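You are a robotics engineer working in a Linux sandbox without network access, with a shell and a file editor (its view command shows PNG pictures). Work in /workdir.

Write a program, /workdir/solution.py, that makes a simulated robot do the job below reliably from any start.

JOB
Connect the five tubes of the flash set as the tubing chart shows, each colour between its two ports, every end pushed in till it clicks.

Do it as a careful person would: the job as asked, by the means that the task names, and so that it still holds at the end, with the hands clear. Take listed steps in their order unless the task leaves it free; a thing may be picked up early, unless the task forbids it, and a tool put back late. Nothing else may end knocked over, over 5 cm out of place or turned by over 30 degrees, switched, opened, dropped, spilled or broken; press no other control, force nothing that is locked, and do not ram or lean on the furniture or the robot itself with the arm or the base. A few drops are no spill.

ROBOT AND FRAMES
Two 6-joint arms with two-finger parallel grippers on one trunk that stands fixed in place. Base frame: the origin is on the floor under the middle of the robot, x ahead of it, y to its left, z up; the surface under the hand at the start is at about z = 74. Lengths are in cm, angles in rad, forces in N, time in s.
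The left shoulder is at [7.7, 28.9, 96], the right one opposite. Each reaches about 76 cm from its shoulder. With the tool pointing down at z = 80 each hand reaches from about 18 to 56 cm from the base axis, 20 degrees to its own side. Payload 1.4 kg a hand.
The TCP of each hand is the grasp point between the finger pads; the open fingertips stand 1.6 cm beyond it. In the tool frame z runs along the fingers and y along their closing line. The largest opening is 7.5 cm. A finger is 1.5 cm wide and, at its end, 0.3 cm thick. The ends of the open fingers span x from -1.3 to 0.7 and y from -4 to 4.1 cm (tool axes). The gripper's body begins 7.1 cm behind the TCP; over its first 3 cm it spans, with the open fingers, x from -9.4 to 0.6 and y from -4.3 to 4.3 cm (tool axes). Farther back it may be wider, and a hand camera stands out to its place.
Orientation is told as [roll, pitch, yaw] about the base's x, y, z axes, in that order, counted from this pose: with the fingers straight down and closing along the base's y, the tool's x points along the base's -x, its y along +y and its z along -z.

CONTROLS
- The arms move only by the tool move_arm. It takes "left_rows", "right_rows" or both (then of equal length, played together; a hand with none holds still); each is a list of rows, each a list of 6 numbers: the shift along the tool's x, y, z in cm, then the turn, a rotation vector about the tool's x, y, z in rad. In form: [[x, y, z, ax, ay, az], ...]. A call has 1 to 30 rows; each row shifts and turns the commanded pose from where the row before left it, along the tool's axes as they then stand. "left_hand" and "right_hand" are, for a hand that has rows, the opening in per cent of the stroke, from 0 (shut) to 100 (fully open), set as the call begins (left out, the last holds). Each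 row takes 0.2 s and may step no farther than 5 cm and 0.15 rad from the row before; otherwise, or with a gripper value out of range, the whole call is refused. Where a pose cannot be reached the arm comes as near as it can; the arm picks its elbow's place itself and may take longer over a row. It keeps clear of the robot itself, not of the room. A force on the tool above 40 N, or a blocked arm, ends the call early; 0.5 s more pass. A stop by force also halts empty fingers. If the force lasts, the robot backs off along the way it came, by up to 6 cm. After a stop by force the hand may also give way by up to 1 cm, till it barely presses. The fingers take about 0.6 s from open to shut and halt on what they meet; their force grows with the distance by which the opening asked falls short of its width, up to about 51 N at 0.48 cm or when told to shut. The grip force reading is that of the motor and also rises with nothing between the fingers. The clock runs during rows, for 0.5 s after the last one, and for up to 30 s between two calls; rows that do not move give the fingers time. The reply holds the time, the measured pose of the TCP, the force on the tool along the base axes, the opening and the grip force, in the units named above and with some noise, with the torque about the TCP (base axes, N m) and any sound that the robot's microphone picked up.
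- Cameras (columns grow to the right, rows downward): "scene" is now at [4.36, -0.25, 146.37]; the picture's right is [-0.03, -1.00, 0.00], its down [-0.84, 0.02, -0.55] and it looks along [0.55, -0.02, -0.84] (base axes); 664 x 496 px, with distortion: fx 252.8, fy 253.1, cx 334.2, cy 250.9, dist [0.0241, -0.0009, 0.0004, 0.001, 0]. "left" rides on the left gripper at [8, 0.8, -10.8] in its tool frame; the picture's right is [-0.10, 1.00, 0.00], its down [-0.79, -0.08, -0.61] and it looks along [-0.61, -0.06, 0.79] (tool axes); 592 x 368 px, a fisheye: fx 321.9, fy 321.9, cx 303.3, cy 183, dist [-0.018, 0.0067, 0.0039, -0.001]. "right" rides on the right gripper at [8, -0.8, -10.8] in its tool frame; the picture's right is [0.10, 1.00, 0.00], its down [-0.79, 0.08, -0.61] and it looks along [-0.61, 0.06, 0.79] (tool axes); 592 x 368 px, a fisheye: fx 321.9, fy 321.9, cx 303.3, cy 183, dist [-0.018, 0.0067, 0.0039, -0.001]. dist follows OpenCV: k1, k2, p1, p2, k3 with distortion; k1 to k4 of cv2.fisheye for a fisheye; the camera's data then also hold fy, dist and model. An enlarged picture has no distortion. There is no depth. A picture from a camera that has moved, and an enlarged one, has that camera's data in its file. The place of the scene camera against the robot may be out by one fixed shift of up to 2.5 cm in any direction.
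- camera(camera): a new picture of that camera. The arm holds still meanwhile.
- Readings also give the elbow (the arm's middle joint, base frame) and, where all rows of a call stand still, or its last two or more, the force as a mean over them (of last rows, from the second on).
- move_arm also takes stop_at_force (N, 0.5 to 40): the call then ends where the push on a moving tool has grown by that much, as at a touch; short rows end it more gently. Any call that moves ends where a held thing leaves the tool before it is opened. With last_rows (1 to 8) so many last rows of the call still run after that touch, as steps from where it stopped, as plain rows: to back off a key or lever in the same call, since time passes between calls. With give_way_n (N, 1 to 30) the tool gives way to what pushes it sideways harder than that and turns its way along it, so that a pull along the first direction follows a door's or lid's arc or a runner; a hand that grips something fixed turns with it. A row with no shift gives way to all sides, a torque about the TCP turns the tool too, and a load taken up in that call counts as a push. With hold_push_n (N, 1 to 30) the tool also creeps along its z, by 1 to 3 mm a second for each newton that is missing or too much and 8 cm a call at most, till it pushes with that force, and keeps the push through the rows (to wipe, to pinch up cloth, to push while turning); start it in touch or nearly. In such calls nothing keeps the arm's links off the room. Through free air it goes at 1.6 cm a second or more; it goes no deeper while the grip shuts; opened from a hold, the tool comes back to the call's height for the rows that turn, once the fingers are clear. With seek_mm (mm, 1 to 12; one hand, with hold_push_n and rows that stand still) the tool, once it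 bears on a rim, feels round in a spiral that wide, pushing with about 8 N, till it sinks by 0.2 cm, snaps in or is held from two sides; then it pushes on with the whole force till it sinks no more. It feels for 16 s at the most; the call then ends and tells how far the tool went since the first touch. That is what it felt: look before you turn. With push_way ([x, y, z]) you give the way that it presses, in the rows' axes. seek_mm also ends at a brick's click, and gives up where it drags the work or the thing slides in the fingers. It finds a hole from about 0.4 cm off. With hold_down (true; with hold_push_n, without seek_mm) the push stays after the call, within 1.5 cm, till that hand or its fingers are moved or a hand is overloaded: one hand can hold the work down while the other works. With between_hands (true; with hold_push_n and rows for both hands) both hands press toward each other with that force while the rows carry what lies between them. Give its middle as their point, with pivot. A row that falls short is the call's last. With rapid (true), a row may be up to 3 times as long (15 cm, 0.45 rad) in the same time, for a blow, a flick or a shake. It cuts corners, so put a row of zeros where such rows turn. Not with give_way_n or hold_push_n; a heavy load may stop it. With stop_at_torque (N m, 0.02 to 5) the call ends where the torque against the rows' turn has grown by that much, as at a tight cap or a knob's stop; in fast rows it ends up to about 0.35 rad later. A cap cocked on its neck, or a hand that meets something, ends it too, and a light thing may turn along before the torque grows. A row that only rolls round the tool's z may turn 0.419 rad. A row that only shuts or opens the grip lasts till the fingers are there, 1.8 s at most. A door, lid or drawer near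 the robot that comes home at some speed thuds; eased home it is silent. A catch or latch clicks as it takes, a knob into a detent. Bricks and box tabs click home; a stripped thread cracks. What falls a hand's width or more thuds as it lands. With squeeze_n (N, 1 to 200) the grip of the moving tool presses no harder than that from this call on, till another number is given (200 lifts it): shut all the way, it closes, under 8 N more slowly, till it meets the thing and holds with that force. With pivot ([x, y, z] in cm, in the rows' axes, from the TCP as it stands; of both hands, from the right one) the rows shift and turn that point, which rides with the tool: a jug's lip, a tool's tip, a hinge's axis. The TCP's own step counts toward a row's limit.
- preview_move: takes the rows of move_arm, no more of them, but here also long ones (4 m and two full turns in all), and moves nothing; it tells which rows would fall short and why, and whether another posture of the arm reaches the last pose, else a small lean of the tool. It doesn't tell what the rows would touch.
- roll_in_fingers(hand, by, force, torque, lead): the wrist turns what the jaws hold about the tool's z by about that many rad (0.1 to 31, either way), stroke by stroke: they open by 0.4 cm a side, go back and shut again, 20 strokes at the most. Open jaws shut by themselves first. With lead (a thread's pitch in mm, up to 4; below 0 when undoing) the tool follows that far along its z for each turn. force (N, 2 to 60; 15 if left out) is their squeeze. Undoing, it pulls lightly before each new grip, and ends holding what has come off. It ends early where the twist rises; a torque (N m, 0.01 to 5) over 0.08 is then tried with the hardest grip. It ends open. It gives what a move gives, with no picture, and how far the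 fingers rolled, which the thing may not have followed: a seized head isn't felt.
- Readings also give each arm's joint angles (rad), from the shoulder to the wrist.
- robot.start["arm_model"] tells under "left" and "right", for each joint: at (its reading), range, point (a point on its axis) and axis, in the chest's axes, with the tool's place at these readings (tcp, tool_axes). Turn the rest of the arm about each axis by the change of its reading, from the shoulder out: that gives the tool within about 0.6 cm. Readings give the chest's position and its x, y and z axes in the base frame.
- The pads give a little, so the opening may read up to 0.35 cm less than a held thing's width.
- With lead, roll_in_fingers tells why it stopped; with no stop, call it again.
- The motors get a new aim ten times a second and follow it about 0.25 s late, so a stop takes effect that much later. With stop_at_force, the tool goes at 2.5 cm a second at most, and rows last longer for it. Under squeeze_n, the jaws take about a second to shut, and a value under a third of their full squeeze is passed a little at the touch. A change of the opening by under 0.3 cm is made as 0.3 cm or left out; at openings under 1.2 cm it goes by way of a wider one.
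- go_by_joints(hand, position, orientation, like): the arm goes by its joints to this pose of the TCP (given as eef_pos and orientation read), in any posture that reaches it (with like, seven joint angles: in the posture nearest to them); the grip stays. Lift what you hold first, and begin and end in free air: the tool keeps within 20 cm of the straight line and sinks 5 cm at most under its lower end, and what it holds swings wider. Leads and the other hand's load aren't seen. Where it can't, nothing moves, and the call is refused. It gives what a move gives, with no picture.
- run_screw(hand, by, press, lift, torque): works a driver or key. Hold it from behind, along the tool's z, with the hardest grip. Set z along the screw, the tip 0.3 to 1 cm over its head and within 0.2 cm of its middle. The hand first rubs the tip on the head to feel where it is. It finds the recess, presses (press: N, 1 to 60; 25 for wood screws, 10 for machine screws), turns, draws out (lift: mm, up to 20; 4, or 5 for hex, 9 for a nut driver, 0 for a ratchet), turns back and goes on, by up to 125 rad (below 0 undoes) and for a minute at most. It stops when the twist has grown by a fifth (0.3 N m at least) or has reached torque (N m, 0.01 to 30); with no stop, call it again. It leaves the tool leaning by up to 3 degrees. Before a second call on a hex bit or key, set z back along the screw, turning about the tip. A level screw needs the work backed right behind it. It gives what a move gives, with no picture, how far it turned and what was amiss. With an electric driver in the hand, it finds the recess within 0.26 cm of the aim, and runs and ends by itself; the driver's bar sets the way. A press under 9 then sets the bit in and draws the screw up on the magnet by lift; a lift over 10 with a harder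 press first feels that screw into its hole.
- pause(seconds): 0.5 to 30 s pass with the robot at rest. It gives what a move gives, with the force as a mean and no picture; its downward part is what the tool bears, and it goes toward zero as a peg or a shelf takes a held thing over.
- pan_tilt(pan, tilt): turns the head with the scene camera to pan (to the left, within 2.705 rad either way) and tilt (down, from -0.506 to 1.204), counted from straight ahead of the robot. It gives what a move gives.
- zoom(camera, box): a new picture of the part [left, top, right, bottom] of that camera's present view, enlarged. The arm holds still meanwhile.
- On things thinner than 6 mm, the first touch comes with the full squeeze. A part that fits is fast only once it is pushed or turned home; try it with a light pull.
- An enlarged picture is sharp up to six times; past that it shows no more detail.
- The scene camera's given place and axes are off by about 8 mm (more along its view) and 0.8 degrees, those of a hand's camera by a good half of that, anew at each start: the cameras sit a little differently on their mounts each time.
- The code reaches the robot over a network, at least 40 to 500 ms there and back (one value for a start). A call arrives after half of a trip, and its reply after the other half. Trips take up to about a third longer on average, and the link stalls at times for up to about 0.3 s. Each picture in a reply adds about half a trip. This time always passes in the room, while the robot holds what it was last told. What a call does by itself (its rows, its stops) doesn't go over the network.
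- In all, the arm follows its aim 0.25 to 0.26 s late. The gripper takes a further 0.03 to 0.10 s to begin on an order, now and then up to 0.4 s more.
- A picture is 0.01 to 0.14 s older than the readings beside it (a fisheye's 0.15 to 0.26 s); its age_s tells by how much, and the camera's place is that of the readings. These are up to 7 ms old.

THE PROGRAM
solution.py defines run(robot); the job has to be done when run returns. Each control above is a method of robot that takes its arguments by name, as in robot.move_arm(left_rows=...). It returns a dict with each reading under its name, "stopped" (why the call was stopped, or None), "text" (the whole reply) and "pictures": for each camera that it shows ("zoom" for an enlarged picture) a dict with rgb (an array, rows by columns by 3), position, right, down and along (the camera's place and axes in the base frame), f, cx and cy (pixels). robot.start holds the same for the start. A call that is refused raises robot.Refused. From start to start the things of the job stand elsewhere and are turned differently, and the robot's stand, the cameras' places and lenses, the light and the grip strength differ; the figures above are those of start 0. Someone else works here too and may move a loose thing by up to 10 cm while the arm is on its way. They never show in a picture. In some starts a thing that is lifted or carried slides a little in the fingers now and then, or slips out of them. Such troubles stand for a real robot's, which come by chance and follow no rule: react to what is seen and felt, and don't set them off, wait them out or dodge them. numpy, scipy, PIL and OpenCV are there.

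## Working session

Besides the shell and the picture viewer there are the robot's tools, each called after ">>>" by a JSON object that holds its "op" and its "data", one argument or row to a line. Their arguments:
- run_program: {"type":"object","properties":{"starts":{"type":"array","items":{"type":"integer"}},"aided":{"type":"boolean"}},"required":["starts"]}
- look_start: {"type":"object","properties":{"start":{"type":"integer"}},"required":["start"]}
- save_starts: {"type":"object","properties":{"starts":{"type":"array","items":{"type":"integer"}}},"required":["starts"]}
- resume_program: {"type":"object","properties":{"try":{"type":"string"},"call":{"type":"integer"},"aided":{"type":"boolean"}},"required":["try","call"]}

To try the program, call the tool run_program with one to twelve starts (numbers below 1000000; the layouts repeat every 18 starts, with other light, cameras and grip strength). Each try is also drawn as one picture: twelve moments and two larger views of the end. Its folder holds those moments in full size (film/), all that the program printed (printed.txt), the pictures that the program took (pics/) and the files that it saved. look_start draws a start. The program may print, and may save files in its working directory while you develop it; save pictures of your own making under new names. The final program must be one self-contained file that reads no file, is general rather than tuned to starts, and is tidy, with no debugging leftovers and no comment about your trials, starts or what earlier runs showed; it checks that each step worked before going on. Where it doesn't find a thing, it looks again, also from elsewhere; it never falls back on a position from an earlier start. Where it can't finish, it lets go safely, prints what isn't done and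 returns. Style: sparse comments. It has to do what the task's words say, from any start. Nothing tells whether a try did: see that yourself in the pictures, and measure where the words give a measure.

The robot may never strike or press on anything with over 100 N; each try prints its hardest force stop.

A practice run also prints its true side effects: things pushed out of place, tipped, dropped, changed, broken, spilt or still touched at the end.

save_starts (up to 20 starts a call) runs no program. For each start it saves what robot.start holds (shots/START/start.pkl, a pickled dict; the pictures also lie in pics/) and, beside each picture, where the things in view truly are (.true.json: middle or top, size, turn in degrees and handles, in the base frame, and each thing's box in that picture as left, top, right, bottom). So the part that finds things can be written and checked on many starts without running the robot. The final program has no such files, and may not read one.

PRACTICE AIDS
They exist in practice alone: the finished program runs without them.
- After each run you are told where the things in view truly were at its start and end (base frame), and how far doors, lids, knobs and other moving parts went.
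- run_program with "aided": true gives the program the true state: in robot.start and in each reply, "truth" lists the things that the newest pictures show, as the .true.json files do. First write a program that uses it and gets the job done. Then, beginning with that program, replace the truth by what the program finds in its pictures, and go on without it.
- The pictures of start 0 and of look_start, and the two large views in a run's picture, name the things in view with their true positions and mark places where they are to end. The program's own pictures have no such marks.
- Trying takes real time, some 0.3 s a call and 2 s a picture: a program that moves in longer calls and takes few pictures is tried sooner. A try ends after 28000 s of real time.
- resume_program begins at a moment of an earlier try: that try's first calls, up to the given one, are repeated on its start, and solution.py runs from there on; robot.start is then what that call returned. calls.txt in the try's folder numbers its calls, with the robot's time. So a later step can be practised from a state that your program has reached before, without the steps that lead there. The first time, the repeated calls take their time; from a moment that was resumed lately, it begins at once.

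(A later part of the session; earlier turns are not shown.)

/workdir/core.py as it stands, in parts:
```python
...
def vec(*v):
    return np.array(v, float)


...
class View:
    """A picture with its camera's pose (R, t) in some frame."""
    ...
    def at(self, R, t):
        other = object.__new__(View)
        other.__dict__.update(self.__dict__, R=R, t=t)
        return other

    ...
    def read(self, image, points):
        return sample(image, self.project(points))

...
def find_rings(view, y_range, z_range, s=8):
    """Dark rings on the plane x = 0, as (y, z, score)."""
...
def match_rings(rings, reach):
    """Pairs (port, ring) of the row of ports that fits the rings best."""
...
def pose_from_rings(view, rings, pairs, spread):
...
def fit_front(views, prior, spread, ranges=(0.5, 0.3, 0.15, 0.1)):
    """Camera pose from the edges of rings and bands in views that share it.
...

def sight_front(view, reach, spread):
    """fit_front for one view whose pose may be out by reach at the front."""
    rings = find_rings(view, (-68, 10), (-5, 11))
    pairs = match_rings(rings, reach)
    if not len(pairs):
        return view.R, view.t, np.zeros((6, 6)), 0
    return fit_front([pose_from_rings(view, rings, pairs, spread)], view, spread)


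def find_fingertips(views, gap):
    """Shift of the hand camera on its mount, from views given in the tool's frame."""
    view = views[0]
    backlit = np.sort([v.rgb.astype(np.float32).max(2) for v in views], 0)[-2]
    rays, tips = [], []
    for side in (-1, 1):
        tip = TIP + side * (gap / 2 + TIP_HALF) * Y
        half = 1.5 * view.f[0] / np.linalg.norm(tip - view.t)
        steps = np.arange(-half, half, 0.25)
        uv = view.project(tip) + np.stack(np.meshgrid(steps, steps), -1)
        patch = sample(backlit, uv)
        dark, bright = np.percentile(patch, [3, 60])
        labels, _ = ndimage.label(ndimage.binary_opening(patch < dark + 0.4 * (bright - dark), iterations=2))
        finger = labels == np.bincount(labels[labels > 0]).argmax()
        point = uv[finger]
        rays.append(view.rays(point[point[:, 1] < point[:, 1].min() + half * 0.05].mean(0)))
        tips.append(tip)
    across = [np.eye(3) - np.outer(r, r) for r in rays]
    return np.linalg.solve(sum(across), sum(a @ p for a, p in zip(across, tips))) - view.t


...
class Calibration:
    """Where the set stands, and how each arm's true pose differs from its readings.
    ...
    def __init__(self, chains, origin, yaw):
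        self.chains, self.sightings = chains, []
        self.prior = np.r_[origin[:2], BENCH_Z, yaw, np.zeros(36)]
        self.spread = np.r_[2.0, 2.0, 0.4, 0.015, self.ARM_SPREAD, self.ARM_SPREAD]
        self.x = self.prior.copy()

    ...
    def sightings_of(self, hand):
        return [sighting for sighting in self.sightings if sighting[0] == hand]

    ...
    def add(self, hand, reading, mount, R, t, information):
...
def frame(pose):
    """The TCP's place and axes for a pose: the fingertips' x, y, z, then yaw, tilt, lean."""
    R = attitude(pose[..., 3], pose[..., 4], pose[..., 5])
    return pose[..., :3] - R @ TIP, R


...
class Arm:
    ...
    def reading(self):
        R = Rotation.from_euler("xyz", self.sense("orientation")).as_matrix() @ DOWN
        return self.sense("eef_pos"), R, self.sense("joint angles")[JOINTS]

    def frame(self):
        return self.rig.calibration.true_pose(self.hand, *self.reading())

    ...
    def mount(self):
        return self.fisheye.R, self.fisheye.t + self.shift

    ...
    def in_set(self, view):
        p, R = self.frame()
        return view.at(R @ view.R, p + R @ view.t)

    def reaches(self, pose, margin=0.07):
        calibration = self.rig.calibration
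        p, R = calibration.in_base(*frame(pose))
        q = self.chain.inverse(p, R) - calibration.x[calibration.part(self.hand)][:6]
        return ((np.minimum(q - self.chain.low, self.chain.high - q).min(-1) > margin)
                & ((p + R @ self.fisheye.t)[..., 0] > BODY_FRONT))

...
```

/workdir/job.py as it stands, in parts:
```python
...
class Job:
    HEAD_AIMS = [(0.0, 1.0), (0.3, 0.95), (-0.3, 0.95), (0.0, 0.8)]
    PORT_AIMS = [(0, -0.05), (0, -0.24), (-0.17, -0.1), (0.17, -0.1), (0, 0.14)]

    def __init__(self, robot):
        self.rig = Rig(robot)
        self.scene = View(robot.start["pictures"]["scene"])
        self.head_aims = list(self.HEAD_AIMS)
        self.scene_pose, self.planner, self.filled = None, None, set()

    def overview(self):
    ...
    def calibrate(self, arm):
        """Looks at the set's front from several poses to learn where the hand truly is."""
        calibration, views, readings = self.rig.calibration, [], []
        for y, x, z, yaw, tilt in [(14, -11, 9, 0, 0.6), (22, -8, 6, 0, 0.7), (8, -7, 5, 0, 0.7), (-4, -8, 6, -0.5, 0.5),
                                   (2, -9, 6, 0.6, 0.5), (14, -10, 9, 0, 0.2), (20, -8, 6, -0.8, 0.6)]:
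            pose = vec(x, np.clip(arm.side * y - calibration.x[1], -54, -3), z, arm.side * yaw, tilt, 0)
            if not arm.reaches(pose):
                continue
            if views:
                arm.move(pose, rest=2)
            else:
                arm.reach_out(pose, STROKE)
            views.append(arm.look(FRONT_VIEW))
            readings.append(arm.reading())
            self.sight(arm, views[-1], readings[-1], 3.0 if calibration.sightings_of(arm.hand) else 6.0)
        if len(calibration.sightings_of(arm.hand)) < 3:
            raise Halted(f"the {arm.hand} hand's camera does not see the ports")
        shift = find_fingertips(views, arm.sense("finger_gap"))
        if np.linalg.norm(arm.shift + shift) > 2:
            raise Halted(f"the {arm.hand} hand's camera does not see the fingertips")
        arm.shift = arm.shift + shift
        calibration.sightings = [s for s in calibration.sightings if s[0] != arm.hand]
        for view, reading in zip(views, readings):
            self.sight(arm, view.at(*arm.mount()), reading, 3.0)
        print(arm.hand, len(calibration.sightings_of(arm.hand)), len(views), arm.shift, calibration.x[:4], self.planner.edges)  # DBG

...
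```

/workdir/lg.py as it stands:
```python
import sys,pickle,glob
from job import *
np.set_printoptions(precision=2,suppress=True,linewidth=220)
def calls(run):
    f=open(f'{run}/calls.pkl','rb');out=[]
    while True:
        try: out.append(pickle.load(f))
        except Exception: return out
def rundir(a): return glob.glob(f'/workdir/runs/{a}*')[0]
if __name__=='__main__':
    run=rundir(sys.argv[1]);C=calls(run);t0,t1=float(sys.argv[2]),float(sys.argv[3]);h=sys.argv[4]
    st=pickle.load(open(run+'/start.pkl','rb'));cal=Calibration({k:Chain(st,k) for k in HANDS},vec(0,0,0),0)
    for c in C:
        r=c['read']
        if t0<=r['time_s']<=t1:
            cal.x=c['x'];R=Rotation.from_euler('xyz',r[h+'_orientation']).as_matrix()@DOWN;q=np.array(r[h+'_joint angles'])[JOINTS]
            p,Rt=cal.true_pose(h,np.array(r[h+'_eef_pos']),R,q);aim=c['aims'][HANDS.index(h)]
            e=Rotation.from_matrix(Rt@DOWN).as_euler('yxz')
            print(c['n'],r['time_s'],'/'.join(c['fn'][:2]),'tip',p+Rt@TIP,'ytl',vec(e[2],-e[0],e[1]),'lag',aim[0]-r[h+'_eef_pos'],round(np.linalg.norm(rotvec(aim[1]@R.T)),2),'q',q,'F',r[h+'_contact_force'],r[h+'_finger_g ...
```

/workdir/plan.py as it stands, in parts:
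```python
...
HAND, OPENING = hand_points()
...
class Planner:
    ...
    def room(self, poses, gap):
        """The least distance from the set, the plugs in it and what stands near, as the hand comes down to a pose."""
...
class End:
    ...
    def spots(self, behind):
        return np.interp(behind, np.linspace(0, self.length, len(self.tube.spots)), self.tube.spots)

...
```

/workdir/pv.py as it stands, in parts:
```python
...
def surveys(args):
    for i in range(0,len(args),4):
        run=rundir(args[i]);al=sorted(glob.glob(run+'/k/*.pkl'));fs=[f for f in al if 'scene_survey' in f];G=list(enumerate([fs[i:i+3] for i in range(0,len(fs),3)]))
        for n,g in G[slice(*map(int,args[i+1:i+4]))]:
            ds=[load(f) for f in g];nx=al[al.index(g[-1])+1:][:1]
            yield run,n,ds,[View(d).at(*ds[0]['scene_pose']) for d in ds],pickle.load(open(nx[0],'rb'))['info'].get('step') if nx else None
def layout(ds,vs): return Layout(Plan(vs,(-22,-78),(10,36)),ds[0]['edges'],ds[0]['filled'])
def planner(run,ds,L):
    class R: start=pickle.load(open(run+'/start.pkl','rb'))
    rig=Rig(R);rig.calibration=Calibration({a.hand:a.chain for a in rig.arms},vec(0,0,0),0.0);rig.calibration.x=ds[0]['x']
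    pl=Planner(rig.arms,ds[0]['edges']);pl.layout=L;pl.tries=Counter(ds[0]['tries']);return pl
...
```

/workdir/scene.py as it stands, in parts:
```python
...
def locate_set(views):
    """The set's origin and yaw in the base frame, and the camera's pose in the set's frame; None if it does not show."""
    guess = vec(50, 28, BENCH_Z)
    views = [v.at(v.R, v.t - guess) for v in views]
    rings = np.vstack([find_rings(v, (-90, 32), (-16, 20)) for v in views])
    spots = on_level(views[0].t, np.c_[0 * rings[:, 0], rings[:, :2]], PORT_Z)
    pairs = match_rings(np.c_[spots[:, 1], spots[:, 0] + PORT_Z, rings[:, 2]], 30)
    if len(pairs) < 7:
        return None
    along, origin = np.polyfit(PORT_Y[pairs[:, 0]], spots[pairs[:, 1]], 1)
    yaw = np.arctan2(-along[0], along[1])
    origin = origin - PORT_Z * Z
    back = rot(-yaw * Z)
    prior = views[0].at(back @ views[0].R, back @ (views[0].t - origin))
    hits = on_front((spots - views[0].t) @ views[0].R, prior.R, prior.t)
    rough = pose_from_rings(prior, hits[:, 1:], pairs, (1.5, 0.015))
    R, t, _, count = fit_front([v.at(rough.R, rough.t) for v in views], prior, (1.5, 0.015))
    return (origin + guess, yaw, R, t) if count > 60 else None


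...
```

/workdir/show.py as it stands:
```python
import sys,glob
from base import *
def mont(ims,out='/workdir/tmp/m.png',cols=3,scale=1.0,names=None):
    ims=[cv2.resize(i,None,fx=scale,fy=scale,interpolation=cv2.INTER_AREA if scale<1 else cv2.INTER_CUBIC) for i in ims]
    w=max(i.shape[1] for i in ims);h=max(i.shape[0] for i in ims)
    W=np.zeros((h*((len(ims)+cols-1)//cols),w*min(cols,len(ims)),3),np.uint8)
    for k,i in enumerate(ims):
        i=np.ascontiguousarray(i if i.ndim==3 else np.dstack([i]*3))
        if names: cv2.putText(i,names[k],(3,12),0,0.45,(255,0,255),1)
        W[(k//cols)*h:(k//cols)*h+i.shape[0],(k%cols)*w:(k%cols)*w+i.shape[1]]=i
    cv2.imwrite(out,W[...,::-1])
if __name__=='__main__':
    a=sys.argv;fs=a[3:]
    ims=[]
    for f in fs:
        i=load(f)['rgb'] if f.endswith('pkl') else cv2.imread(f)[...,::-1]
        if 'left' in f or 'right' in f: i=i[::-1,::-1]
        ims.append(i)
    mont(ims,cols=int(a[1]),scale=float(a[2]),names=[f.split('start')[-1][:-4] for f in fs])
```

```bash
cd /workdir; python - <<'E'
import re
s=open('core.py').read()
old=s[s.index('def sight_front'):s.index('def find_fingertips')]
new='''def sight_front(view, reach, spread):
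    """fit_front for one view whose pose may be out by reach at the front."""
    fits = [(view.R, view.t, np.zeros((6, 6)), 0)]
    for nearer in np.linspace(-0.8, 0.8, 1 + 2 * int(reach / 2)) * reach:
        guess = view.at(view.R, view.t + nearer * X)
        rings = find_rings(guess, (-68, 10), (-7, 12))
        pairs = match_rings(rings, reach)
        if len(pairs) > 1:
            fits.append(fit_front([pose_from_rings(guess, rings, pairs, spread)], view, spread))
    return max(fits, key=lambda fit: fit[3])


'''
s=s.replace(old,new)
s=s.replace("self.spread = np.r_[2.0, 2.0, 0.4,","self.spread = np.r_[2.5, 2.5, 0.4,")
open('core.py','w').write(s)
s=open('scene.py').read()
s=s.replace("return (origin + guess, yaw, R, t) if count > 60 else None","return (guess + views[0].t - back.T @ t, yaw, R, t) if count > 60 else None")
open('scene.py','w').write(s)
E
cat > t36.py <<'E'
import pickle,glob,sys,time
from job import *
np.set_printoptions(precision=2,suppress=True,linewidth=220)
def load(f):
    d=pickle.load(open(f,'rb'));d['rgb']=cv2.imdecode(d['rgb'],1)[...,::-1];return d
rng=np.random.default_rng(1)
for run in sorted(glob.glob('runs/01[3-5]_*')):
  class R: 
    start=pickle.load(open(run+'/start.pkl','rb'));Refused=ValueError
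  views=[View(load(f)) for f in sorted(glob.glob(run+'/k/*find_set*'))]
  origin,yaw,*pose=locate_set(views)
  ref=None
  for trial in range(3):
    job=Job(R)
    o=origin if ref is None else ref+vec(rng.choice([-4.5,4.5]),rng.uniform(-4,4),0)
    job.rig.calibration=cal=Calibration({a.hand:a.chain for a in job.rig.arms},o,yaw)
    out=[];t0=time.time()
    for f in sorted(glob.glob(run+'/k/*left_calibrate*'))[:3]:
        d=load(f);arm=job.rig.arms[0];job.rig.state=d['read']
        view=View(d).at(*arm.mount());v=arm.in_set(view)
        reach=3.0 if cal.sightings_of(arm.hand) else 6.0
        Rr,t,inf,count=sight_front(v,reach,(reach/3,0.05))
        if count>40: cal.add(arm.hand,arm.reading(),arm.mount(),Rr,t,inf)
        out.append((count,t.round(1).tolist()))
    if ref is None: ref=cal.x[:3].copy()
    print(run[5:],(o-ref)[:2],out,round(time.time()-t0,1))
E
python t36.py
```

```text
013_start0 [3.54 0.45] [(212, [-22.9, -10.7, 15.0]), (161, [-21.5, -3.6, 10.9]), (198, [-20.4, -17.4, 9.8])] 1.7
013_start0 [-4.5  3.6] [(212, [-22.9, -10.7, 15.0]), (161, [-21.5, -3.6, 10.8]), (198, [-20.4, -17.4, 9.8])] 1.1
013_start0 [ 4.5  -2.85] [(212, [-22.9, -10.7, 15.0]), (161, [-21.5, -3.6, 10.8]), (198, [-20.4, -17.4, 9.8])] 1.7
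013_start1 [1.85 3.6 ] [(228, [-23.2, -21.8, 15.0]), (216, [-21.4, -14.3, 10.7]), (196, [-20.6, -28.0, 9.9])] 1.7
013_start1 [ 4.5  -1.51] [(227, [-23.2, -21.8, 15.0]), (215, [-21.4, -14.3, 10.7]), (196, [-20.6, -28.0, 9.9])] 1.8
013_start1 [ 4.5  -0.61] [(227, [-23.2, -21.8, 15.0]), (215, [-21.4, -14.3, 10.7]), (196, [-20.6, -28.0, 9.9])] 1.7
013_start7 [-1.45 -1.48] [(211, [-26.1, -12.3, 15.2]), (165, [-21.7, -4.8, 10.9]), (198, [-20.7, -18.6, 9.6])] 1.7
013_start7 [-4.5  -0.73] [(209, [-26.1, -12.3, 15.2]), (164, [-21.7, -4.8, 10.8]), (198, [-20.7, -18.6, 9.6])] 1.4
013_start7 [4.5 0.4] [(209, [-26.1, -12.3, 15.2]), (164, [-21.7, -4.8, 10.8]), (198, [-20.7, -18.6, 9.5])] 2.0
013_start8 [ 0.07 -2.98] [(192, [-22.7, -12.4, 15.1]), (151, [-21.7, -4.2, 11.0]), (194, [-20.8, -17.9, 9.7])] 2.2
013_start8 [-4.5   2.03] [(188, [-22.7, -12.4, 15.1]), (149, [-21.7, -4.2, 11.1]), (194, [-20.8, -17.9, 9.8])] 1.8
013_start8 [-4.5   0.31] [(189, [-22.6, -12.4, 15.1]), (151, [-21.7, -4.2, 11.0]), (193, [-20.8, -17.9, 9.7])] 1.8
014_start10 [-2.07 -0.03] [(146, [-25.5, -3.3, 15.4]), (144, [-21.8, -2.4, 10.7]), (150, [-20.6, -8.3, 9.7])] 2.1
014_start10 [4.5  2.31] [(151, [-25.5, -3.3, 15.4]), (144, [-21.8, -2.3, 10.7]), (149, [-20.6, -8.3, 9.7])] 2.0
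014_start10 [-4.5  -1.57] [(153, [-25.5, -3.3, 15.4]), (144, [-21.8, -2.4, 10.7]), (149, [-20.6, -8.3, 9.7])] 2.3
014_start11 [-0.45  1.67] [(204, [-22.1, -7.2, 15.2]), (154, [-21.6, -2.1, 11.1]), (197, [-20.4, -12.9, 10.0])] 2.5
014_start11 [-4.5  -2.93] [(204, [-22.1, -7.2, 15.3]), (153, [-21.6, -2.1, 11.1]), (197, [-20.4, -12.9, 10.0])] 2.0
014_start11 [-4.5  -0.78] [(204, [-22.1, -7.2, 15.2]), (153, [-21.6, -2.1, 11.1]), (197, [-20.4, -12.9, 10.0])] 2.0
014_start12 [1.31 1.36] [(220, [-23.4, -16.8, 15.4]), (153, [-21.7, -8.8, 11.0]), (150, [-20.7, -22.8, 9.9])] 2.8
014_start12 [ 4.5 -1.9] [(221, [-23.4, -16.8, 15.4]), (154, [-21.7, -8.8, 11.1]), (152, [-20.7, -22.8, 9.9])] 2.5
014_start12 [-4.5  2. ] [(219, [-23.4, -16.8, 15.4]), (153, [-21.7, -8.8, 11.1]), (152, [-20.7, -22.8, 9.9])] 2.3
014_start9 [-1.77 -0.32] [(213, [-26.5, -11.4, 14.9]), (152, [-21.4, -3.1, 10.7]), (193, [-20.3, -17.1, 9.6])] 1.8
014_start9 [-4.5  -0.12] [(211, [-26.4, -11.4, 15.0]), (153, [-21.4, -3.1, 10.7]), (193, [-20.3, -17.1, 9.6])] 1.4
014_start9 [-4.5   3.85] [(213, [-26.4, -11.4, 15.0]), (152, [-21.4, -3.1, 10.7]), (193, [-20.3, -17.1, 9.6])] 1.4
015_start13 [ 0.29 -1.29] [(248, [-24.8, -22.0, 14.7]), (218, [-21.5, -13.7, 10.6]), (204, [-20.5, -27.3, 9.8])] 2.1
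015_start13 [4.5 1.8] [(246, [-24.8, -22.0, 14.7]), (219, [-21.5, -13.7, 10.6]), (204, [-20.5, -27.3, 9.8])] 2.1
015_start13 [4.5  0.33] [(247, [-24.8, -22.0, 14.7]), (219, [-21.5, -13.7, 10.6]), (205, [-20.5, -27.3, 9.8])] 2.0
015_start14 [ 1.04 -1.16] [(168, [-20.1, -6.7, 14.8]), (141, [-17.5, -3.6, 10.5]), (159, [-16.9, -12.9, 9.5])] 1.9
015_start14 [ 4.5  -2.71] [(166, [-20.1, -6.8, 14.8]), (139, [-17.5, -3.6, 10.5]), (160, [-16.9, -12.9, 9.5])] 1.8
015_start14 [-4.5   3.76] [(167, [-20.1, -6.8, 14.8]), (140, [-17.5, -3.6, 10.6]), (160, [-16.9, -12.9, 9.5])] 1.6
015_start15 [-1.85 -0.42] [(195, [-25.3, -13.5, 15.1]), (146, [-21.7, -4.3, 10.7]), (201, [-20.8, -18.5, 9.8])] 2.0
015_start15 [-4.5  -3.07] [(191, [-25.3, -13.5, 15.1]), (146, [-21.7, -4.3, 10.7]), (201, [-20.8, -18.5, 9.8])] 1.8
015_start15 [4.5  0.99] [(191, [-25.3, -13.5, 15.1]), (146, [-21.7, -4.3, 10.8]), (202, [-20.8, -18.5, 9.7])] 2.1
015_start16 [ 2.66 -0.99] [(214, [-19.7, -12.7, 14.7]), (138, [-17.4, -4.7, 10.5]), (153, [-16.2, -18.6, 9.3])] 1.8
015_start16 [-4.5  0.9] [(215, [-19.7, -12.7, 14.7]), (138, [-17.4, -4.7, 10.5]), (151, [-16.2, -18.6, 9.2])] 1.4
015_start16 [4.5  3.34] [(214, [-19.7, -12.7, 14.7]), (139, [-17.4, -4.7, 10.4]), (152, [-16.2, -18.6, 9.3])] 1.6
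```

```bash
cd /workdir; python - <<'E'
s=open('job.py').read()
old=s[s.index("        for y, x, z, yaw, tilt in [(14"):s.index("            if views:\n")]
new='''        for y, x, z, yaw, tilt in self.LOOKS:
            pose = vec(x, np.clip(arm.side * y - calibration.x[1], -54, -3), z, arm.side * yaw, tilt, 0)
            if not arm.reaches(pose) or z < CLEAR and not calibration.sightings_of(arm.hand):
                continue
'''
s=s.replace(old,new)
s=s.replace('''    PORT_AIMS =''','''    LOOKS = [(14, -11, 9, 0, 0.6), (10, -10, 9, 0, 0.2), (22, -8, 6, 0, 0.7), (20, -8, 6, -0.8, 0.6),
             (8, -7, 5, 0, 0.7), (-4, -8, 6, -0.5, 0.5), (2, -9, 6, 0.6, 0.5)]
    PORT_AIMS =''')
open('job.py','w').write(s)
E
python pv.py -t 015_start16 11 19 1; python lg.py 015_start16 935 975 left | cut -c1-200
```

```text
439 938.2 seat/perform tip [ -4.29 -23.87   7.19] ytl [ 0.   0.7 -0. ] lag [-0.01  0.07 -0.19] 0.0 q [0.73 0.54 1.87 0.15 2.02 0.59] F [0.7, 0.2, 0.7] 2.34  
440 938.2 tip_error/seat tip [ -4.29 -23.87   7.19] ytl [ 0.   0.7 -0. ] lag [-0.01  0.07 -0.19] 0.0 q [0.73 0.54 1.87 0.15 2.02 0.59] F [0.7, 0.2, 0.7] 2.34  
441 941.4 seat/perform tip [ -2.2  -23.74   2.35] ytl [ 0.   0.7 -0. ] lag [-0.    0.01 -0.24] 0.01 q [0.7  0.7  1.83 0.01 2.   0.56] F [-0.2, 0.3, 0.5] 2.34  
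442 942.9 seat/perform tip [ -2.23 -23.7    2.06] ytl [-0.   0.7  0. ] lag [ 0.01 -0.01 -0.13] 0.0 q [0.7  0.7  1.83 0.01 2.   0.55] F [-1.3, 1.1, 0.6] 2.34  
443 944.8 close_on/seat tip [ -2.26 -23.78   2.03] ytl [-0.   0.7  0. ] lag [ 0.04  0.07 -0.1 ] 0.0 q [0.7  0.7  1.83 0.01 2.   0.55] F [-1.3, 1.7, -0.3] 1.35  
444 946.2 push/seat tip [ -2.14 -23.65   2.04] ytl [-0.    0.7   0.01] lag [ 0.02 -0.05 -0.11] 0.0 q [0.7  0.71 1.83 0.02 2.   0.55] F [-3.7, 2.3, 1.7] 1.35  
445 948.0 lean/push tip [ -2.07 -23.61   2.05] ytl [-0.    0.69  0.01] lag [ 0.77 -0.19  0.33] 0.04 q [0.7  0.71 1.82 0.02 2.   0.55] F [-3.8, -0.3, 4.4] 1.35  
446 950.0 lean/push tip [ -1.91 -23.57   2.11] ytl [-0.    0.7   0.01] lag [ 1.67 -0.35  0.99] 0.09 q [0.69 0.71 1.82 0.02 2.   0.55] F [-6.3, -1.2, 2.2] 1.35  
447 952.0 lean/push tip [ -1.74 -23.58   2.17] ytl [0.   0.7  0.01] lag [ 2.58 -0.45  1.69] 0.13 q [0.69 0.71 1.81 0.03 2.   0.55] F [-10.6, 1.5, 1.1] 1.35  
448 953.9 lean/push tip [ -1.6  -23.52   2.24] ytl [0.01 0.7  0.01] lag [ 3.53 -0.56  2.43] 0.19 q [0.69 0.71 1.8  0.03 2.   0.55] F [-13.6, 0.6, 0.2] 1.34  
449 955.9 lean/push tip [ -1.49 -23.53   2.27] ytl [0.01 0.7  0.01] lag [ 4.28 -0.6   3.08] 0.23 q [0.69 0.71 1.8  0.03 2.   0.55] F [-15.5, 0.6, -0.7] 1.34  
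450 957.8 lean/push tip [ -1.05 -23.52   2.32] ytl [ 0.01  0.71 -0.  ] lag [ 4.67 -0.63  3.75] 0.26 q [0.68 0.72 1.8  0.02 2.   0.55] F [-13.0, 0.0, -1.6] 1.34  
451 959.7 lean/push tip [ -0.91 -23.44   2.37] ytl [0.01 0.71 0.  ] lag [ 5.47 -0.66  4.33] 0.29 q [0.68 0.72 1.79 0.03 2.   0.55] F [-21.2, 0.7, -0.4] 1.34  
452 961.2 lean/push tip [ -0.85 -23.29   2.12] ytl [0.   0.75 0.03] lag [ 5.6  -0.79  4.42] 0.32 q [ 0.69  0.72  1.83 -0.04  2.05  0.52] F [-26.9, -0.3, 12.9] 1.34  
453 962.9 lean/push tip [ -0.83 -23.33   2.21] ytl [0.01 0.76 0.02] lag [ 5.73 -0.74  4.84] 0.33 q [ 0.69  0.72  1.83 -0.05  2.04  0.52] F [-26.1, 1.2, 6.6] 1.34  
454 966.4 lean/push tip [ -1.26 -23.47   2.13] ytl [-0.    0.68  0.01] lag [ 2.37 -0.48  1.23] 0.12 q [0.68 0.73 1.77 0.07 1.98 0.54] F [-11.4, 0.1, 6.6] 1.34  
455 968.4 push/seat tip [ -1.51 -23.61   2.05] ytl [-0.01  0.69  0.  ] lag [ 0.3   0.19 -0.02] 0.01 q [0.68 0.72 1.8  0.04 1.98 0.54] F [-1.1, -0.8, 3.2] 1.34  
456 970.3 seat/perform tip [ -1.3  -23.53   2.11] ytl [-0.    0.69  0.  ] lag [ 0.09  0.11 -0.09] 0.01 q [0.68 0.72 1.79 0.04 1.98 0.54] F [0.5, 0.8, 1.4] 2.64  
457 971.9 withdraw/perform tip [ -1.21 -23.48   8.47] ytl [0.  0.7 0. ] lag [-0.08 -0.05  0.03] 0.0 q [0.68 0.58 1.74 0.22 1.99 0.54] F [1.2, -2.2, -1.2] 2.64  
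```

View /workdir/tmp/m.png

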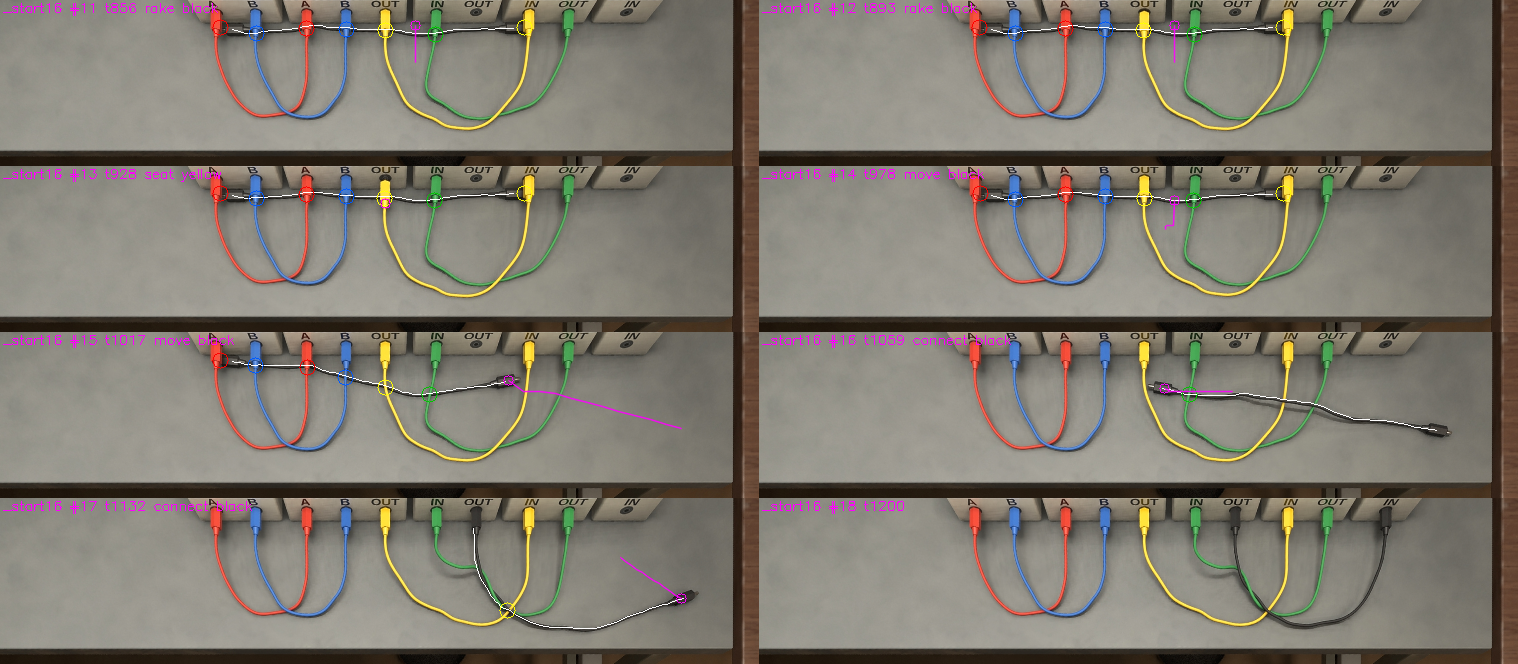

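```bash
cd /workdir; python lg.py 015_start16 862 925 right | cut -c1-170 | grep -v "survey\|overview"; cat > t37.py <<'E'
from pv import *
np.set_printoptions(precision=2,suppress=True,linewidth=220)
for run,n,ds,vs,st in surveys(['015_start16','11','12','1']):
    L=layout(ds,vs);pl=planner(run,ds,L)
    print(st['path']);print(pl.room(st['path'],0))
    p,R=frame(st['path'][0]);P=p+HAND@R.T
    print(P[np.argsort(np.hypot(P[:,1]+23.8,P[:,2]-2.6))[:8]])
    print([t.spots[::4].round(1) for t in L.tubes if t.colour=='black'])
E
python t37.py
```

```text
408 866.2 rake/perform tip [ -1.76 -28.21   8.62] ytl [ 1.57  0.1  -0.39] lag [ 0.1   0.11 -0.12] 0.01 q [ 0.78  0.7   1.48  0.53  1.78 -0.83] F [-1.9, -1.4, 1.0] 0.0  
409 868.4 rake/perform tip [ -1.   -28.15   2.2 ] ytl [ 1.57  0.1  -0.4 ] lag [ 0.05  0.04 -0.1 ] 0.01 q [ 0.77  0.84  1.52  0.36  1.78 -0.84] F [-1.3, -0.7, 1.6] 0.0  
410 869.7 rake/perform tip [ -0.83 -28.09   1.97] ytl [ 1.57  0.1  -0.4 ] lag [0.15 0.02 0.04] 0.01 q [ 0.77  0.85  1.52  0.35  1.78 -0.85] F [1.0, 0.6, -0.4] 0.0  
411 871.2 rake/perform tip [ -0.56 -28.02   2.18] ytl [ 1.57  0.1  -0.4 ] lag [ 0.03 -0.07 -0.07] 0.01 q [ 0.77  0.85  1.5   0.36  1.78 -0.85] F [-1.6, -2.2, 1.2] 0.0  
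412 873.4 rake/perform tip [ -0.65 -28.07   0.81] ytl [ 1.57  0.1  -0.4 ] lag [ 0.1  -0.04 -0.02] 0.01 q [ 0.77  0.89  1.5   0.33  1.78 -0.85] F [-1.6, -0.8, 1.2] 0.0  
413 875.0 rake/perform tip [ -0.68 -28.06   0.7 ] ytl [ 1.57  0.1  -0.4 ] lag [ 0.14 -0.08 -0.13] 0.01 q [ 0.77  0.89  1.5   0.33  1.78 -0.85] F [0.0, 0.0, -0.2] 0.0  
414 876.5 rake/perform tip [ -0.71 -28.02   0.46] ytl [ 1.57  0.1  -0.4 ] lag [ 0.16 -0.12 -0.11] 0.01 q [ 0.77  0.89  1.51  0.32  1.78 -0.85] F [0.1, -0.7, 0.5] 0.0  
415 878.0 rake/perform tip [ -0.65 -28.09   0.27] ytl [ 1.58  0.1  -0.4 ] lag [ 0.1  -0.05 -0.14] 0.01 q [ 0.77  0.9   1.51  0.32  1.78 -0.85] F [-0.7, -0.9, 3.2] 0.0  
416 879.5 rake/perform tip [ -0.67 -28.13   0.22] ytl [ 1.58  0.09 -0.4 ] lag [ 0.13 -0.02 -0.3 ] 0.0 q [ 0.77  0.9   1.51  0.31  1.79 -0.85] F [-2.7, -0.8, 4.4] 0.0  
417 882.5 rake/perform tip [ -5.35 -28.     0.42] ytl [ 1.57  0.09 -0.43] lag [-0.41 -0.12 -0.28] 0.02 q [ 0.86  0.79  1.72  0.21  1.84 -0.77] F [2.4, 0.4, -0.7] 0.0  
418 884.5 let_go/withdraw tip [ -4.92 -27.92   0.71] ytl [ 1.57  0.09 -0.44] lag [-0.81 -0.2  -0.57] 0.04 q [ 0.86  0.79  1.71  0.2   1.85 -0.77] F [2.9, 0.1, 1.2] 1.28  
419 886.2 withdraw/perform tip [ -5.01 -27.9    8.43] ytl [ 1.57  0.1  -0.4 ] lag [ 0.08 -0.02  0.08] 0.01 q [ 0.84  0.64  1.6   0.49  1.81 -0.78] F [-0.5, -0.8, -1.4] 1.
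420 892.6 withdraw/perform tip [-30.04 -78.96  24.43] ytl [-1.09 -0.05  0.01] lag [ 0.02 -0.05  0.  ] 0.01 q [-1.09  0.15  1.6   1.4   1.58  0.  ] F [0.4, -1.4, 1.1] 1.3 
424 902.8 rake/perform tip [ -1.77 -28.03   8.72] ytl [ 1.57  0.1  -0.4 ] lag [ 0.12 -0.08 -0.21] 0.0 q [ 0.79  0.71  1.47  0.54  1.78 -0.83] F [-0.8, -0.6, 0.6] 0.0  
425 904.9 rake/perform tip [ -1.18 -28.02   2.34] ytl [ 1.57  0.1  -0.4 ] lag [ 0.24 -0.1  -0.23] 0.0 q [ 0.78  0.84  1.52  0.36  1.78 -0.83] F [-0.1, 0.3, 0.6] 0.0  
426 906.3 rake/perform tip [ -0.65 -28.05   2.08] ytl [ 1.57  0.1  -0.4 ] lag [ 0.11 -0.15 -0.18] 0.01 q [ 0.77  0.86  1.5   0.36  1.78 -0.84] F [-0.4, -1.0, 0.4] 0.0  
427 908.5 rake/perform tip [ -0.74 -28.13   0.86] ytl [ 1.57  0.1  -0.4 ] lag [ 0.19 -0.08 -0.19] 0.01 q [ 0.77  0.88  1.51  0.33  1.78 -0.84] F [-0.1, -0.1, 0.6] 0.0  
428 910.0 rake/perform tip [ -0.64 -28.12   0.62] ytl [ 1.57  0.1  -0.4 ] lag [ 0.14 -0.08 -0.17] 0.01 q [ 0.77  0.89  1.5   0.33  1.78 -0.84] F [-1.2, -1.1, 1.1] 0.0  
429 911.5 rake/perform tip [ -0.62 -28.14   0.39] ytl [ 1.57  0.1  -0.4 ] lag [ 0.12 -0.06 -0.16] 0.01 q [ 0.77  0.89  1.5   0.32  1.78 -0.84] F [-1.1, -1.7, 1.1] 0.0  
430 913.0 rake/perform tip [ -0.63 -28.14   0.27] ytl [ 1.57  0.1  -0.4 ] lag [ 0.13 -0.06 -0.26] 0.01 q [ 0.77  0.9   1.5   0.32  1.78 -0.84] F [0.0, 1.3, 3.4] 0.0  
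431 914.6 rake/perform tip [ -0.65 -28.17   0.19] ytl [ 1.57  0.1  -0.4 ] lag [ 0.15 -0.03 -0.4 ] 0.0 q [ 0.77  0.89  1.51  0.3   1.78 -0.85] F [-2.5, 1.0, 7.2] 0.0  
432 917.7 rake/perform tip [ -5.23 -27.85   0.41] ytl [ 1.57  0.11 -0.43] lag [-0.47 -0.3  -0.41] 0.03 q [ 0.85  0.79  1.73  0.19  1.83 -0.77] F [2.0, 0.3, 0.4] 0.0  
433 919.8 let_go/withdraw tip [ -4.81 -27.77   0.68] ytl [ 1.57  0.11 -0.45] lag [-0.87 -0.38 -0.69] 0.04 q [ 0.85  0.79  1.72  0.18  1.84 -0.78] F [2.4, 0.5, 1.0] 1.28  
434 921.6 withdraw/perform tip [ -4.95 -27.69   8.44] ytl [ 1.58  0.1  -0.4 ] lag [ 0.14 -0.08  0.06] 0.01 q [ 0.84  0.64  1.6   0.49  1.81 -0.78] F [-0.8, -0.9, 0.2] 1.3
[[ -0.65 -28.11   0.     1.57   0.1   -0.4 ]
 [ -1.72 -28.11   0.     1.57   0.1   -0.4 ]
 [ -2.79 -28.11   0.     1.57   0.1   -0.4 ]
 [ -3.86 -28.11   0.     1.57   0.1   -0.4 ]
 [ -4.93 -28.11   0.     1.57   0.1   -0.4 ]
 [ -6.   -28.11   0.     1.57   0.1   -0.4 ]]
[0.18 0.18 0.25 0.5  0.85 1.64]
[[ -2.76 -24.83   2.92]
 [ -3.25 -24.03   3.66]
 [ -1.27 -24.83   3.55]
 [ -1.05 -25.6    2.69]
 [ -3.76 -24.54   4.25]
 [ -1.46 -24.03   4.42]
 [ -2.3  -25.6    2.16]
 [ -3.81 -23.18   4.38]]
[array([-1. -42.3j, -1.1-40.3j, -1.1-38.3j, -1.2-36.4j, -1.2-34.3j, -1.5-32.4j, -1.8-30.4j, -1.8-28.4j, -1.5-26.4j, -1.2-24.4j, -1.1-22.4j, -1.1-20.4j, -1. -18.4j, -0.9-16.4j, -0.7-14.5j, -0.7-12.5j, -1.1-10.5j,
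       -1.3 -8.5j, -1.4 -6.5j, -1.8 -4.6j, -1.5 -2.6j])]
```

```bash
cd /workdir; head -c 2200 runs/015_start16/printed.txt; cat sim.py; cat simall.sh
```

```text
  HALTED the left hand's camera does not see the ports
left 7 7 [-0.49 -0.28  1.18] [48.22 27.12 73.58  0.01] (np.float64(-18.79999999999984), np.float64(-74.1000000000009))

right 7 7 [-0.26 -0.    0.58] [48.05 26.21 73.57 -0.01] (np.float64(-18.79999999999984), np.float64(-74.1000000000009))

 gre:move 7.1--2
[117] r move green b-0.4 [-16.1 -29.1   1.6] [ -8.4 -55.4   2.    4.5] seen 0.32,-0.05|0.93 down [-0.03 -0.07  0.39] F6
 red:conn 1.4--11
[160] l connect red b0.3 [-10.4 -12.3  -1.7] PUMP A seen 0.08,-0.02|0.97 down [ 0.   -0.09  0.23] F6 held p0|0.48 rim [0.21 0.3  0.4 ] held p0|0.50 rim [0.12 0.24 0.28] held p0|0.49 rim [0.14 0.23 0.31] held p0|0.49 push 7:1.46 snap
 red:conn 0.2-30
[286] l connect red b0.3 [-11.6  11.2   1.3] SOLVENTS A seen 0.25,0.01|0.97 down [0.   0.13 0.22] F10 held p0|0.48 push 7:1.46 snap
 blu:move 15.8--11 gre:conn 1.4--23
[354] r connect green b0.3 [ -8.7 -55.   -1.2] COLUMN OUT seen 0.21,-0.02|0.96 down [-0.05 -0.06  0.2 ] F9 held p3|0.47 push 7:1.22 snap
 gre:conn 0.6-30
[424] r connect green b0.3 [-14.9 -20.    1.5] DETECTOR IN seen 0.34,0.00|0.97 down [-0.14 -0.02  0.42] F4 held p0|0.46 push 6:1.50 snap
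 blu:move 27.0--11 yel:conn 10.4--17
[488] r connect yellow b0.3 [ -8.4 -25.1   1.5] PUMP OUT seen 0.07,-0.01|0.97 down [-0.01 -0.03  0.22] F5 held p-0|0.50 push 6:1.59 snap
 yel:conn 1.5-30
[560] r connect yellow b0.3 [-11.7 -55.9  -1.4] COLUMN IN seen 0.11,-0.02|0.97 down [-0.06 -0.06  0.29] F7 held p-1|0.52 rim [0.06 0.18 0.33] held p-1|0.52 push 5:1.37 snap
 bla:rake 48.0--8 blu:move 28.2--11
[637] r move blue b0.8 [ -2.6 -60.2  -1.5] [-13.5 -68.   -1.4   1.8] seen 0.17,-0.03|0.96 down [-0.11 -0.02  0.33] F8
 blu:move 12.8--11
[676] l move blue b-0.4 [ -4.9 -38.4  -2. ] [-8.4 15.2 -1.7  4.5] seen 0.19,-0.00|0.92 down [-0.04  0.04  0.51] F7
 bla:rake 43.8-0 blu:conn 3.3--11
[720] l connect blue b0.3 [-10.6 -16.8  -1.7] PUMP B seen 0.23,0.08|0.93 down [-0.09 -0.11  0.21] F8 held p7|0.52 push 7:1.51 snap
 blu:conn 0.8-30
[787] l connect blue b0.3 [-12.5   5.5   1.3] SOLVENTS B seen 0.24,0.03|0.97 down [-0.01  0.06  0.23] F10 held p-1|0.52 push 8:1.51 snap
 bla:rake 48.9-0
[856] r rake black b14.3 [ -0.6 -28.1   1.6] [ -6. """closed loop of the planner on the rod model: sim.py layouts..."""
import sys,pickle,time,json,glob,io,contextlib
from plan import *
from show import mont
np.set_printoptions(precision=2,suppress=True,linewidth=200)
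COL=dict(red=(255,0,0),blue=(0,90,255),green=(0,170,0),yellow=(255,220,0),black=(0,0,0))
def px(P): P=np.atleast_1d(P);return np.c_[(32-P.imag)*4.7,(3-P.real)*4.7].round().astype(np.int32)
class L: pass
def res(P,n=LINKS+1):
    s=np.r_[0,np.abs(np.diff(P)).cumsum()];return np.interp(np.linspace(0,s[-1],n),s,P)
def crossings(A,B):
    a,b,c,d=A[:-1,None],A[1:,None],B[None,:-1],B[None,1:]
    cr=lambda u,v:(u.conj()*v).imag
    den=cr(b-a,d-c)+1e-12;t=cr(c-a,d-c)/den;u=cr(c-a,b-a)/den
    k=(t>=0)&(t<1)&(u>=0)&(u<1);return (a+t*(b-a))[k]
class World:
    def __init__(s,start,rng):
        s.rng=rng;s.S,s.cross,s.st,s.origin=pickle.load(open('tmp/layouts.pkl','rb'))[start]
        s.ports={c:[None,None] for c in s.S}
    def layout(s):
        l=L();l.filled={p:0.0 for v in s.ports.values() for p in v if p};l.tubes=[]
        for c,P in s.S.items():
            ends=[s.ports[c][0] or Plug(P[0],np.angle(P[0]-P[1]),0.9),s.ports[c][1] or Plug(P[-1],np.angle(P[-1]-P[-2]),0.9)]
            l.tubes.append(Tube(c,spaced(P,0.5),ends,[(p,top) for p,top,low in s.cross if low==c]))
        return l
    def follow(s,c,course):
        for P in course:
            new=[x for x in s.cross if c not in x[1:]]
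            for o,B in s.S.items():
                if o==c: continue
                old=[x for x in s.cross if set(x[1:])=={c,o}]
                for p in crossings(P,B):
                    m=min(old,key=lambda x:abs(x[0]-p),default=None)
                    new.append((p,*m[1:]) if m and abs(m[0]-p)<4 else (p,c,o))
            s.cross=new
        s.S[c]=course[-1]
    def do(s,st):
        c=st.colour;P=s.S[c];g=flat(st.path[0]);anch=any(s.ports[c])
        at=lambda P:np.interp(max(st.behind,0),np.r_[0,np.abs(np.diff(P)).cumsum()],P)
        if (s.ports[c][0] or abs(at(P[::-1])-g)<abs(at(P)-g)) and not s.ports[c][1]: P=P[::-1];s.ports[c]=s.ports[c][::-1]
        path=st.path.copy()
        if st.kind=='rake': path[:,0]+=at(P).real-path[0,0]
        if st.kind=='connect': path=np.vstack([path,port_pose(st.port,2),port_pose(st.port)])
        path=np.array([np.interp(np.linspace(0,len(path)-1,40),np.arange(len(path)),w) for w in path.T]).T
        C=drag(P[None],max(st.behind,0),path[None],anch)
        if st.kind!='connect': C[-1]=released(C[-1],anch)
        C=C[:,0]
        if not anch:
            ang=np.unwrap(np.angle(np.diff(C[-1])))+ndimage.gaussian_filter1d(s.rng.normal(0,0.2,LINKS),3)*ramp(np.arange(LINKS),1,6)*min(1,abs(C[-1,-1]-C[0,-1])/8+0.3)
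            C[-1]=C[-1,0]+np.r_[0,(np.abs(np.diff(C[-1]))*towards(ang)).cumsum()]
        inset=(C.imag<3.2)&(C.imag>-61.8);C=np.where(inset,np.minimum(C.real,-0.7)+1j*C.imag,C)
        s.follow(c,C)
        if st.kind=='connect': s.ports[c][0]=st.port
        return C
    def draw(s,st=None):
        im=np.full((115,530,3),170,np.uint8);cv2.rectangle(im,tuple(px(3+3.2j)[0]),tuple(px(0-61.8j)[0]),(230,230,230),-1);cv2.polylines(im,[px(np.array([-18.8+32j,-18.8-74.2j,3-74.2j]))],False,(90,60,30),1)
        for c,P in s.S.items():
            cv2.polylines(im,[px(P)],False,COL[c],1,cv2.LINE_AA)
            for a,b in(P[:2],P[:-3:-1]): u=(a-b)/abs(a-b);cv2.polylines(im,[px(np.array([a+1.3*u,a-1.3*u]))],False,COL[c],4)
        for p,top,low in s.cross: cv2.circle(im,tuple(px(p)[0]),2,COL[top],-1)
        if st: cv2.polylines(im,[px(flat(st.path))],False,(255,0,255),1,cv2.LINE_AA);cv2.circle(im,tuple(px(flat(st.path[0]))[0]),4,(255,0,255),1)
        return im
def explain(pl,st):
    if st.kind!='move': return ''
    o=Options(pl,next(t for t in pl.layout.tubes if t.colour==st.colour));e=next(e for e in o.ends if e.ports[0]==st.port)
    b=np.array([st.behind]);P=st.path[None];C=drag(e.shape[None],b,P,o.anchored);C[-1]=released(C[-1],o.anchored)
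    return f"crowd{o.crowding(flat(P[:,0]),np.array([st.yaw]),b)[0]:.0f} haz{o.hazard(C,P)[0]:.0f} snag{o.snagging(e.shape[None],b,*flat(P[:,[0,-1]]).T)[0]:.0f} out{o.outlook(C[-1],e.ports,o.anchored)[0]:.0f} was{o.outlook(e.shape[None],e.ports,o.anchored)[0]:.0f}"
def play(start,seed=0,stop=40):
    w=World(start,np.random.default_rng(seed))
    class R: start=w.st
    rig=Rig(R);rig.calibration=Calibration({a.hand:a.chain for a in rig.arms},w.origin,0.0)
    pl=Planner(rig.arms,(-18.8,-74.2));pl.random=np.random.default_rng(seed);ims=[];names=[];log=[];t0=time.time();worst=9
    for n in range(min(40,stop)):
        pl.layout=w.layout()
        if len(pl.layout.filled)==10: break
        with contextlib.redirect_stdout(io.StringIO()) as f: st=pl.choose()
        if st is None: log.append('NONE');break
        cost=float(f.getvalue().split()[-1].split('-')[0])
        ims.append(w.draw(st));names.append(f"{start} {st.arm.hand[0]} {st.kind[:4]} b{st.behind:.0f} z{st.path[3,2]:.0f} c{cost:.0f} "+explain(pl,st))
        C=w.do(st);m=pl.inside(C[1:,[0,-1]]).min();worst=min(worst,m);u=pl.urgency
        log.append(f"{st.colour[:1] if st.colour!='black' else 'k'}{dict(connect='C',move='m' if st.behind<BODY else 't',rake='r')[st.kind]}"+(f"{cost:.0f}" if cost>9 else '')+(f"!{m:.1f}" if m<2.5 else ''))
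    ims.append(w.draw());names.append('end')
    print(start,n,f"{time.time()-t0:.0f}s",f"{worst:.1f}",' '.join(log),flush=True)
    return ims,names
if __name__=='__main__':
    I=[];Nn=[]
    for a in sys.argv[1:]:
        a=[int(v) for v in a.split(':')];i,n=play(*a[:2],*a[3:4]);k=slice(*a[2:]) if a[2:] else slice(None);I+=i[k];Nn+=n[k]
    if len(I)<70: mont(I,cols=3,names=Nn)
export OMP_NUM_THREADS=1 OPENBLAS_NUM_THREADS=1; (python sim.py 0 1 2 3 4 5 6 7 8 > tmp/a.txt 2>&1 & python sim.py 9 10 11 12 13 14 15 16 17 > tmp/b.txt 2>&1; wait); cat tmp/a.txt tmp/b.txt
```

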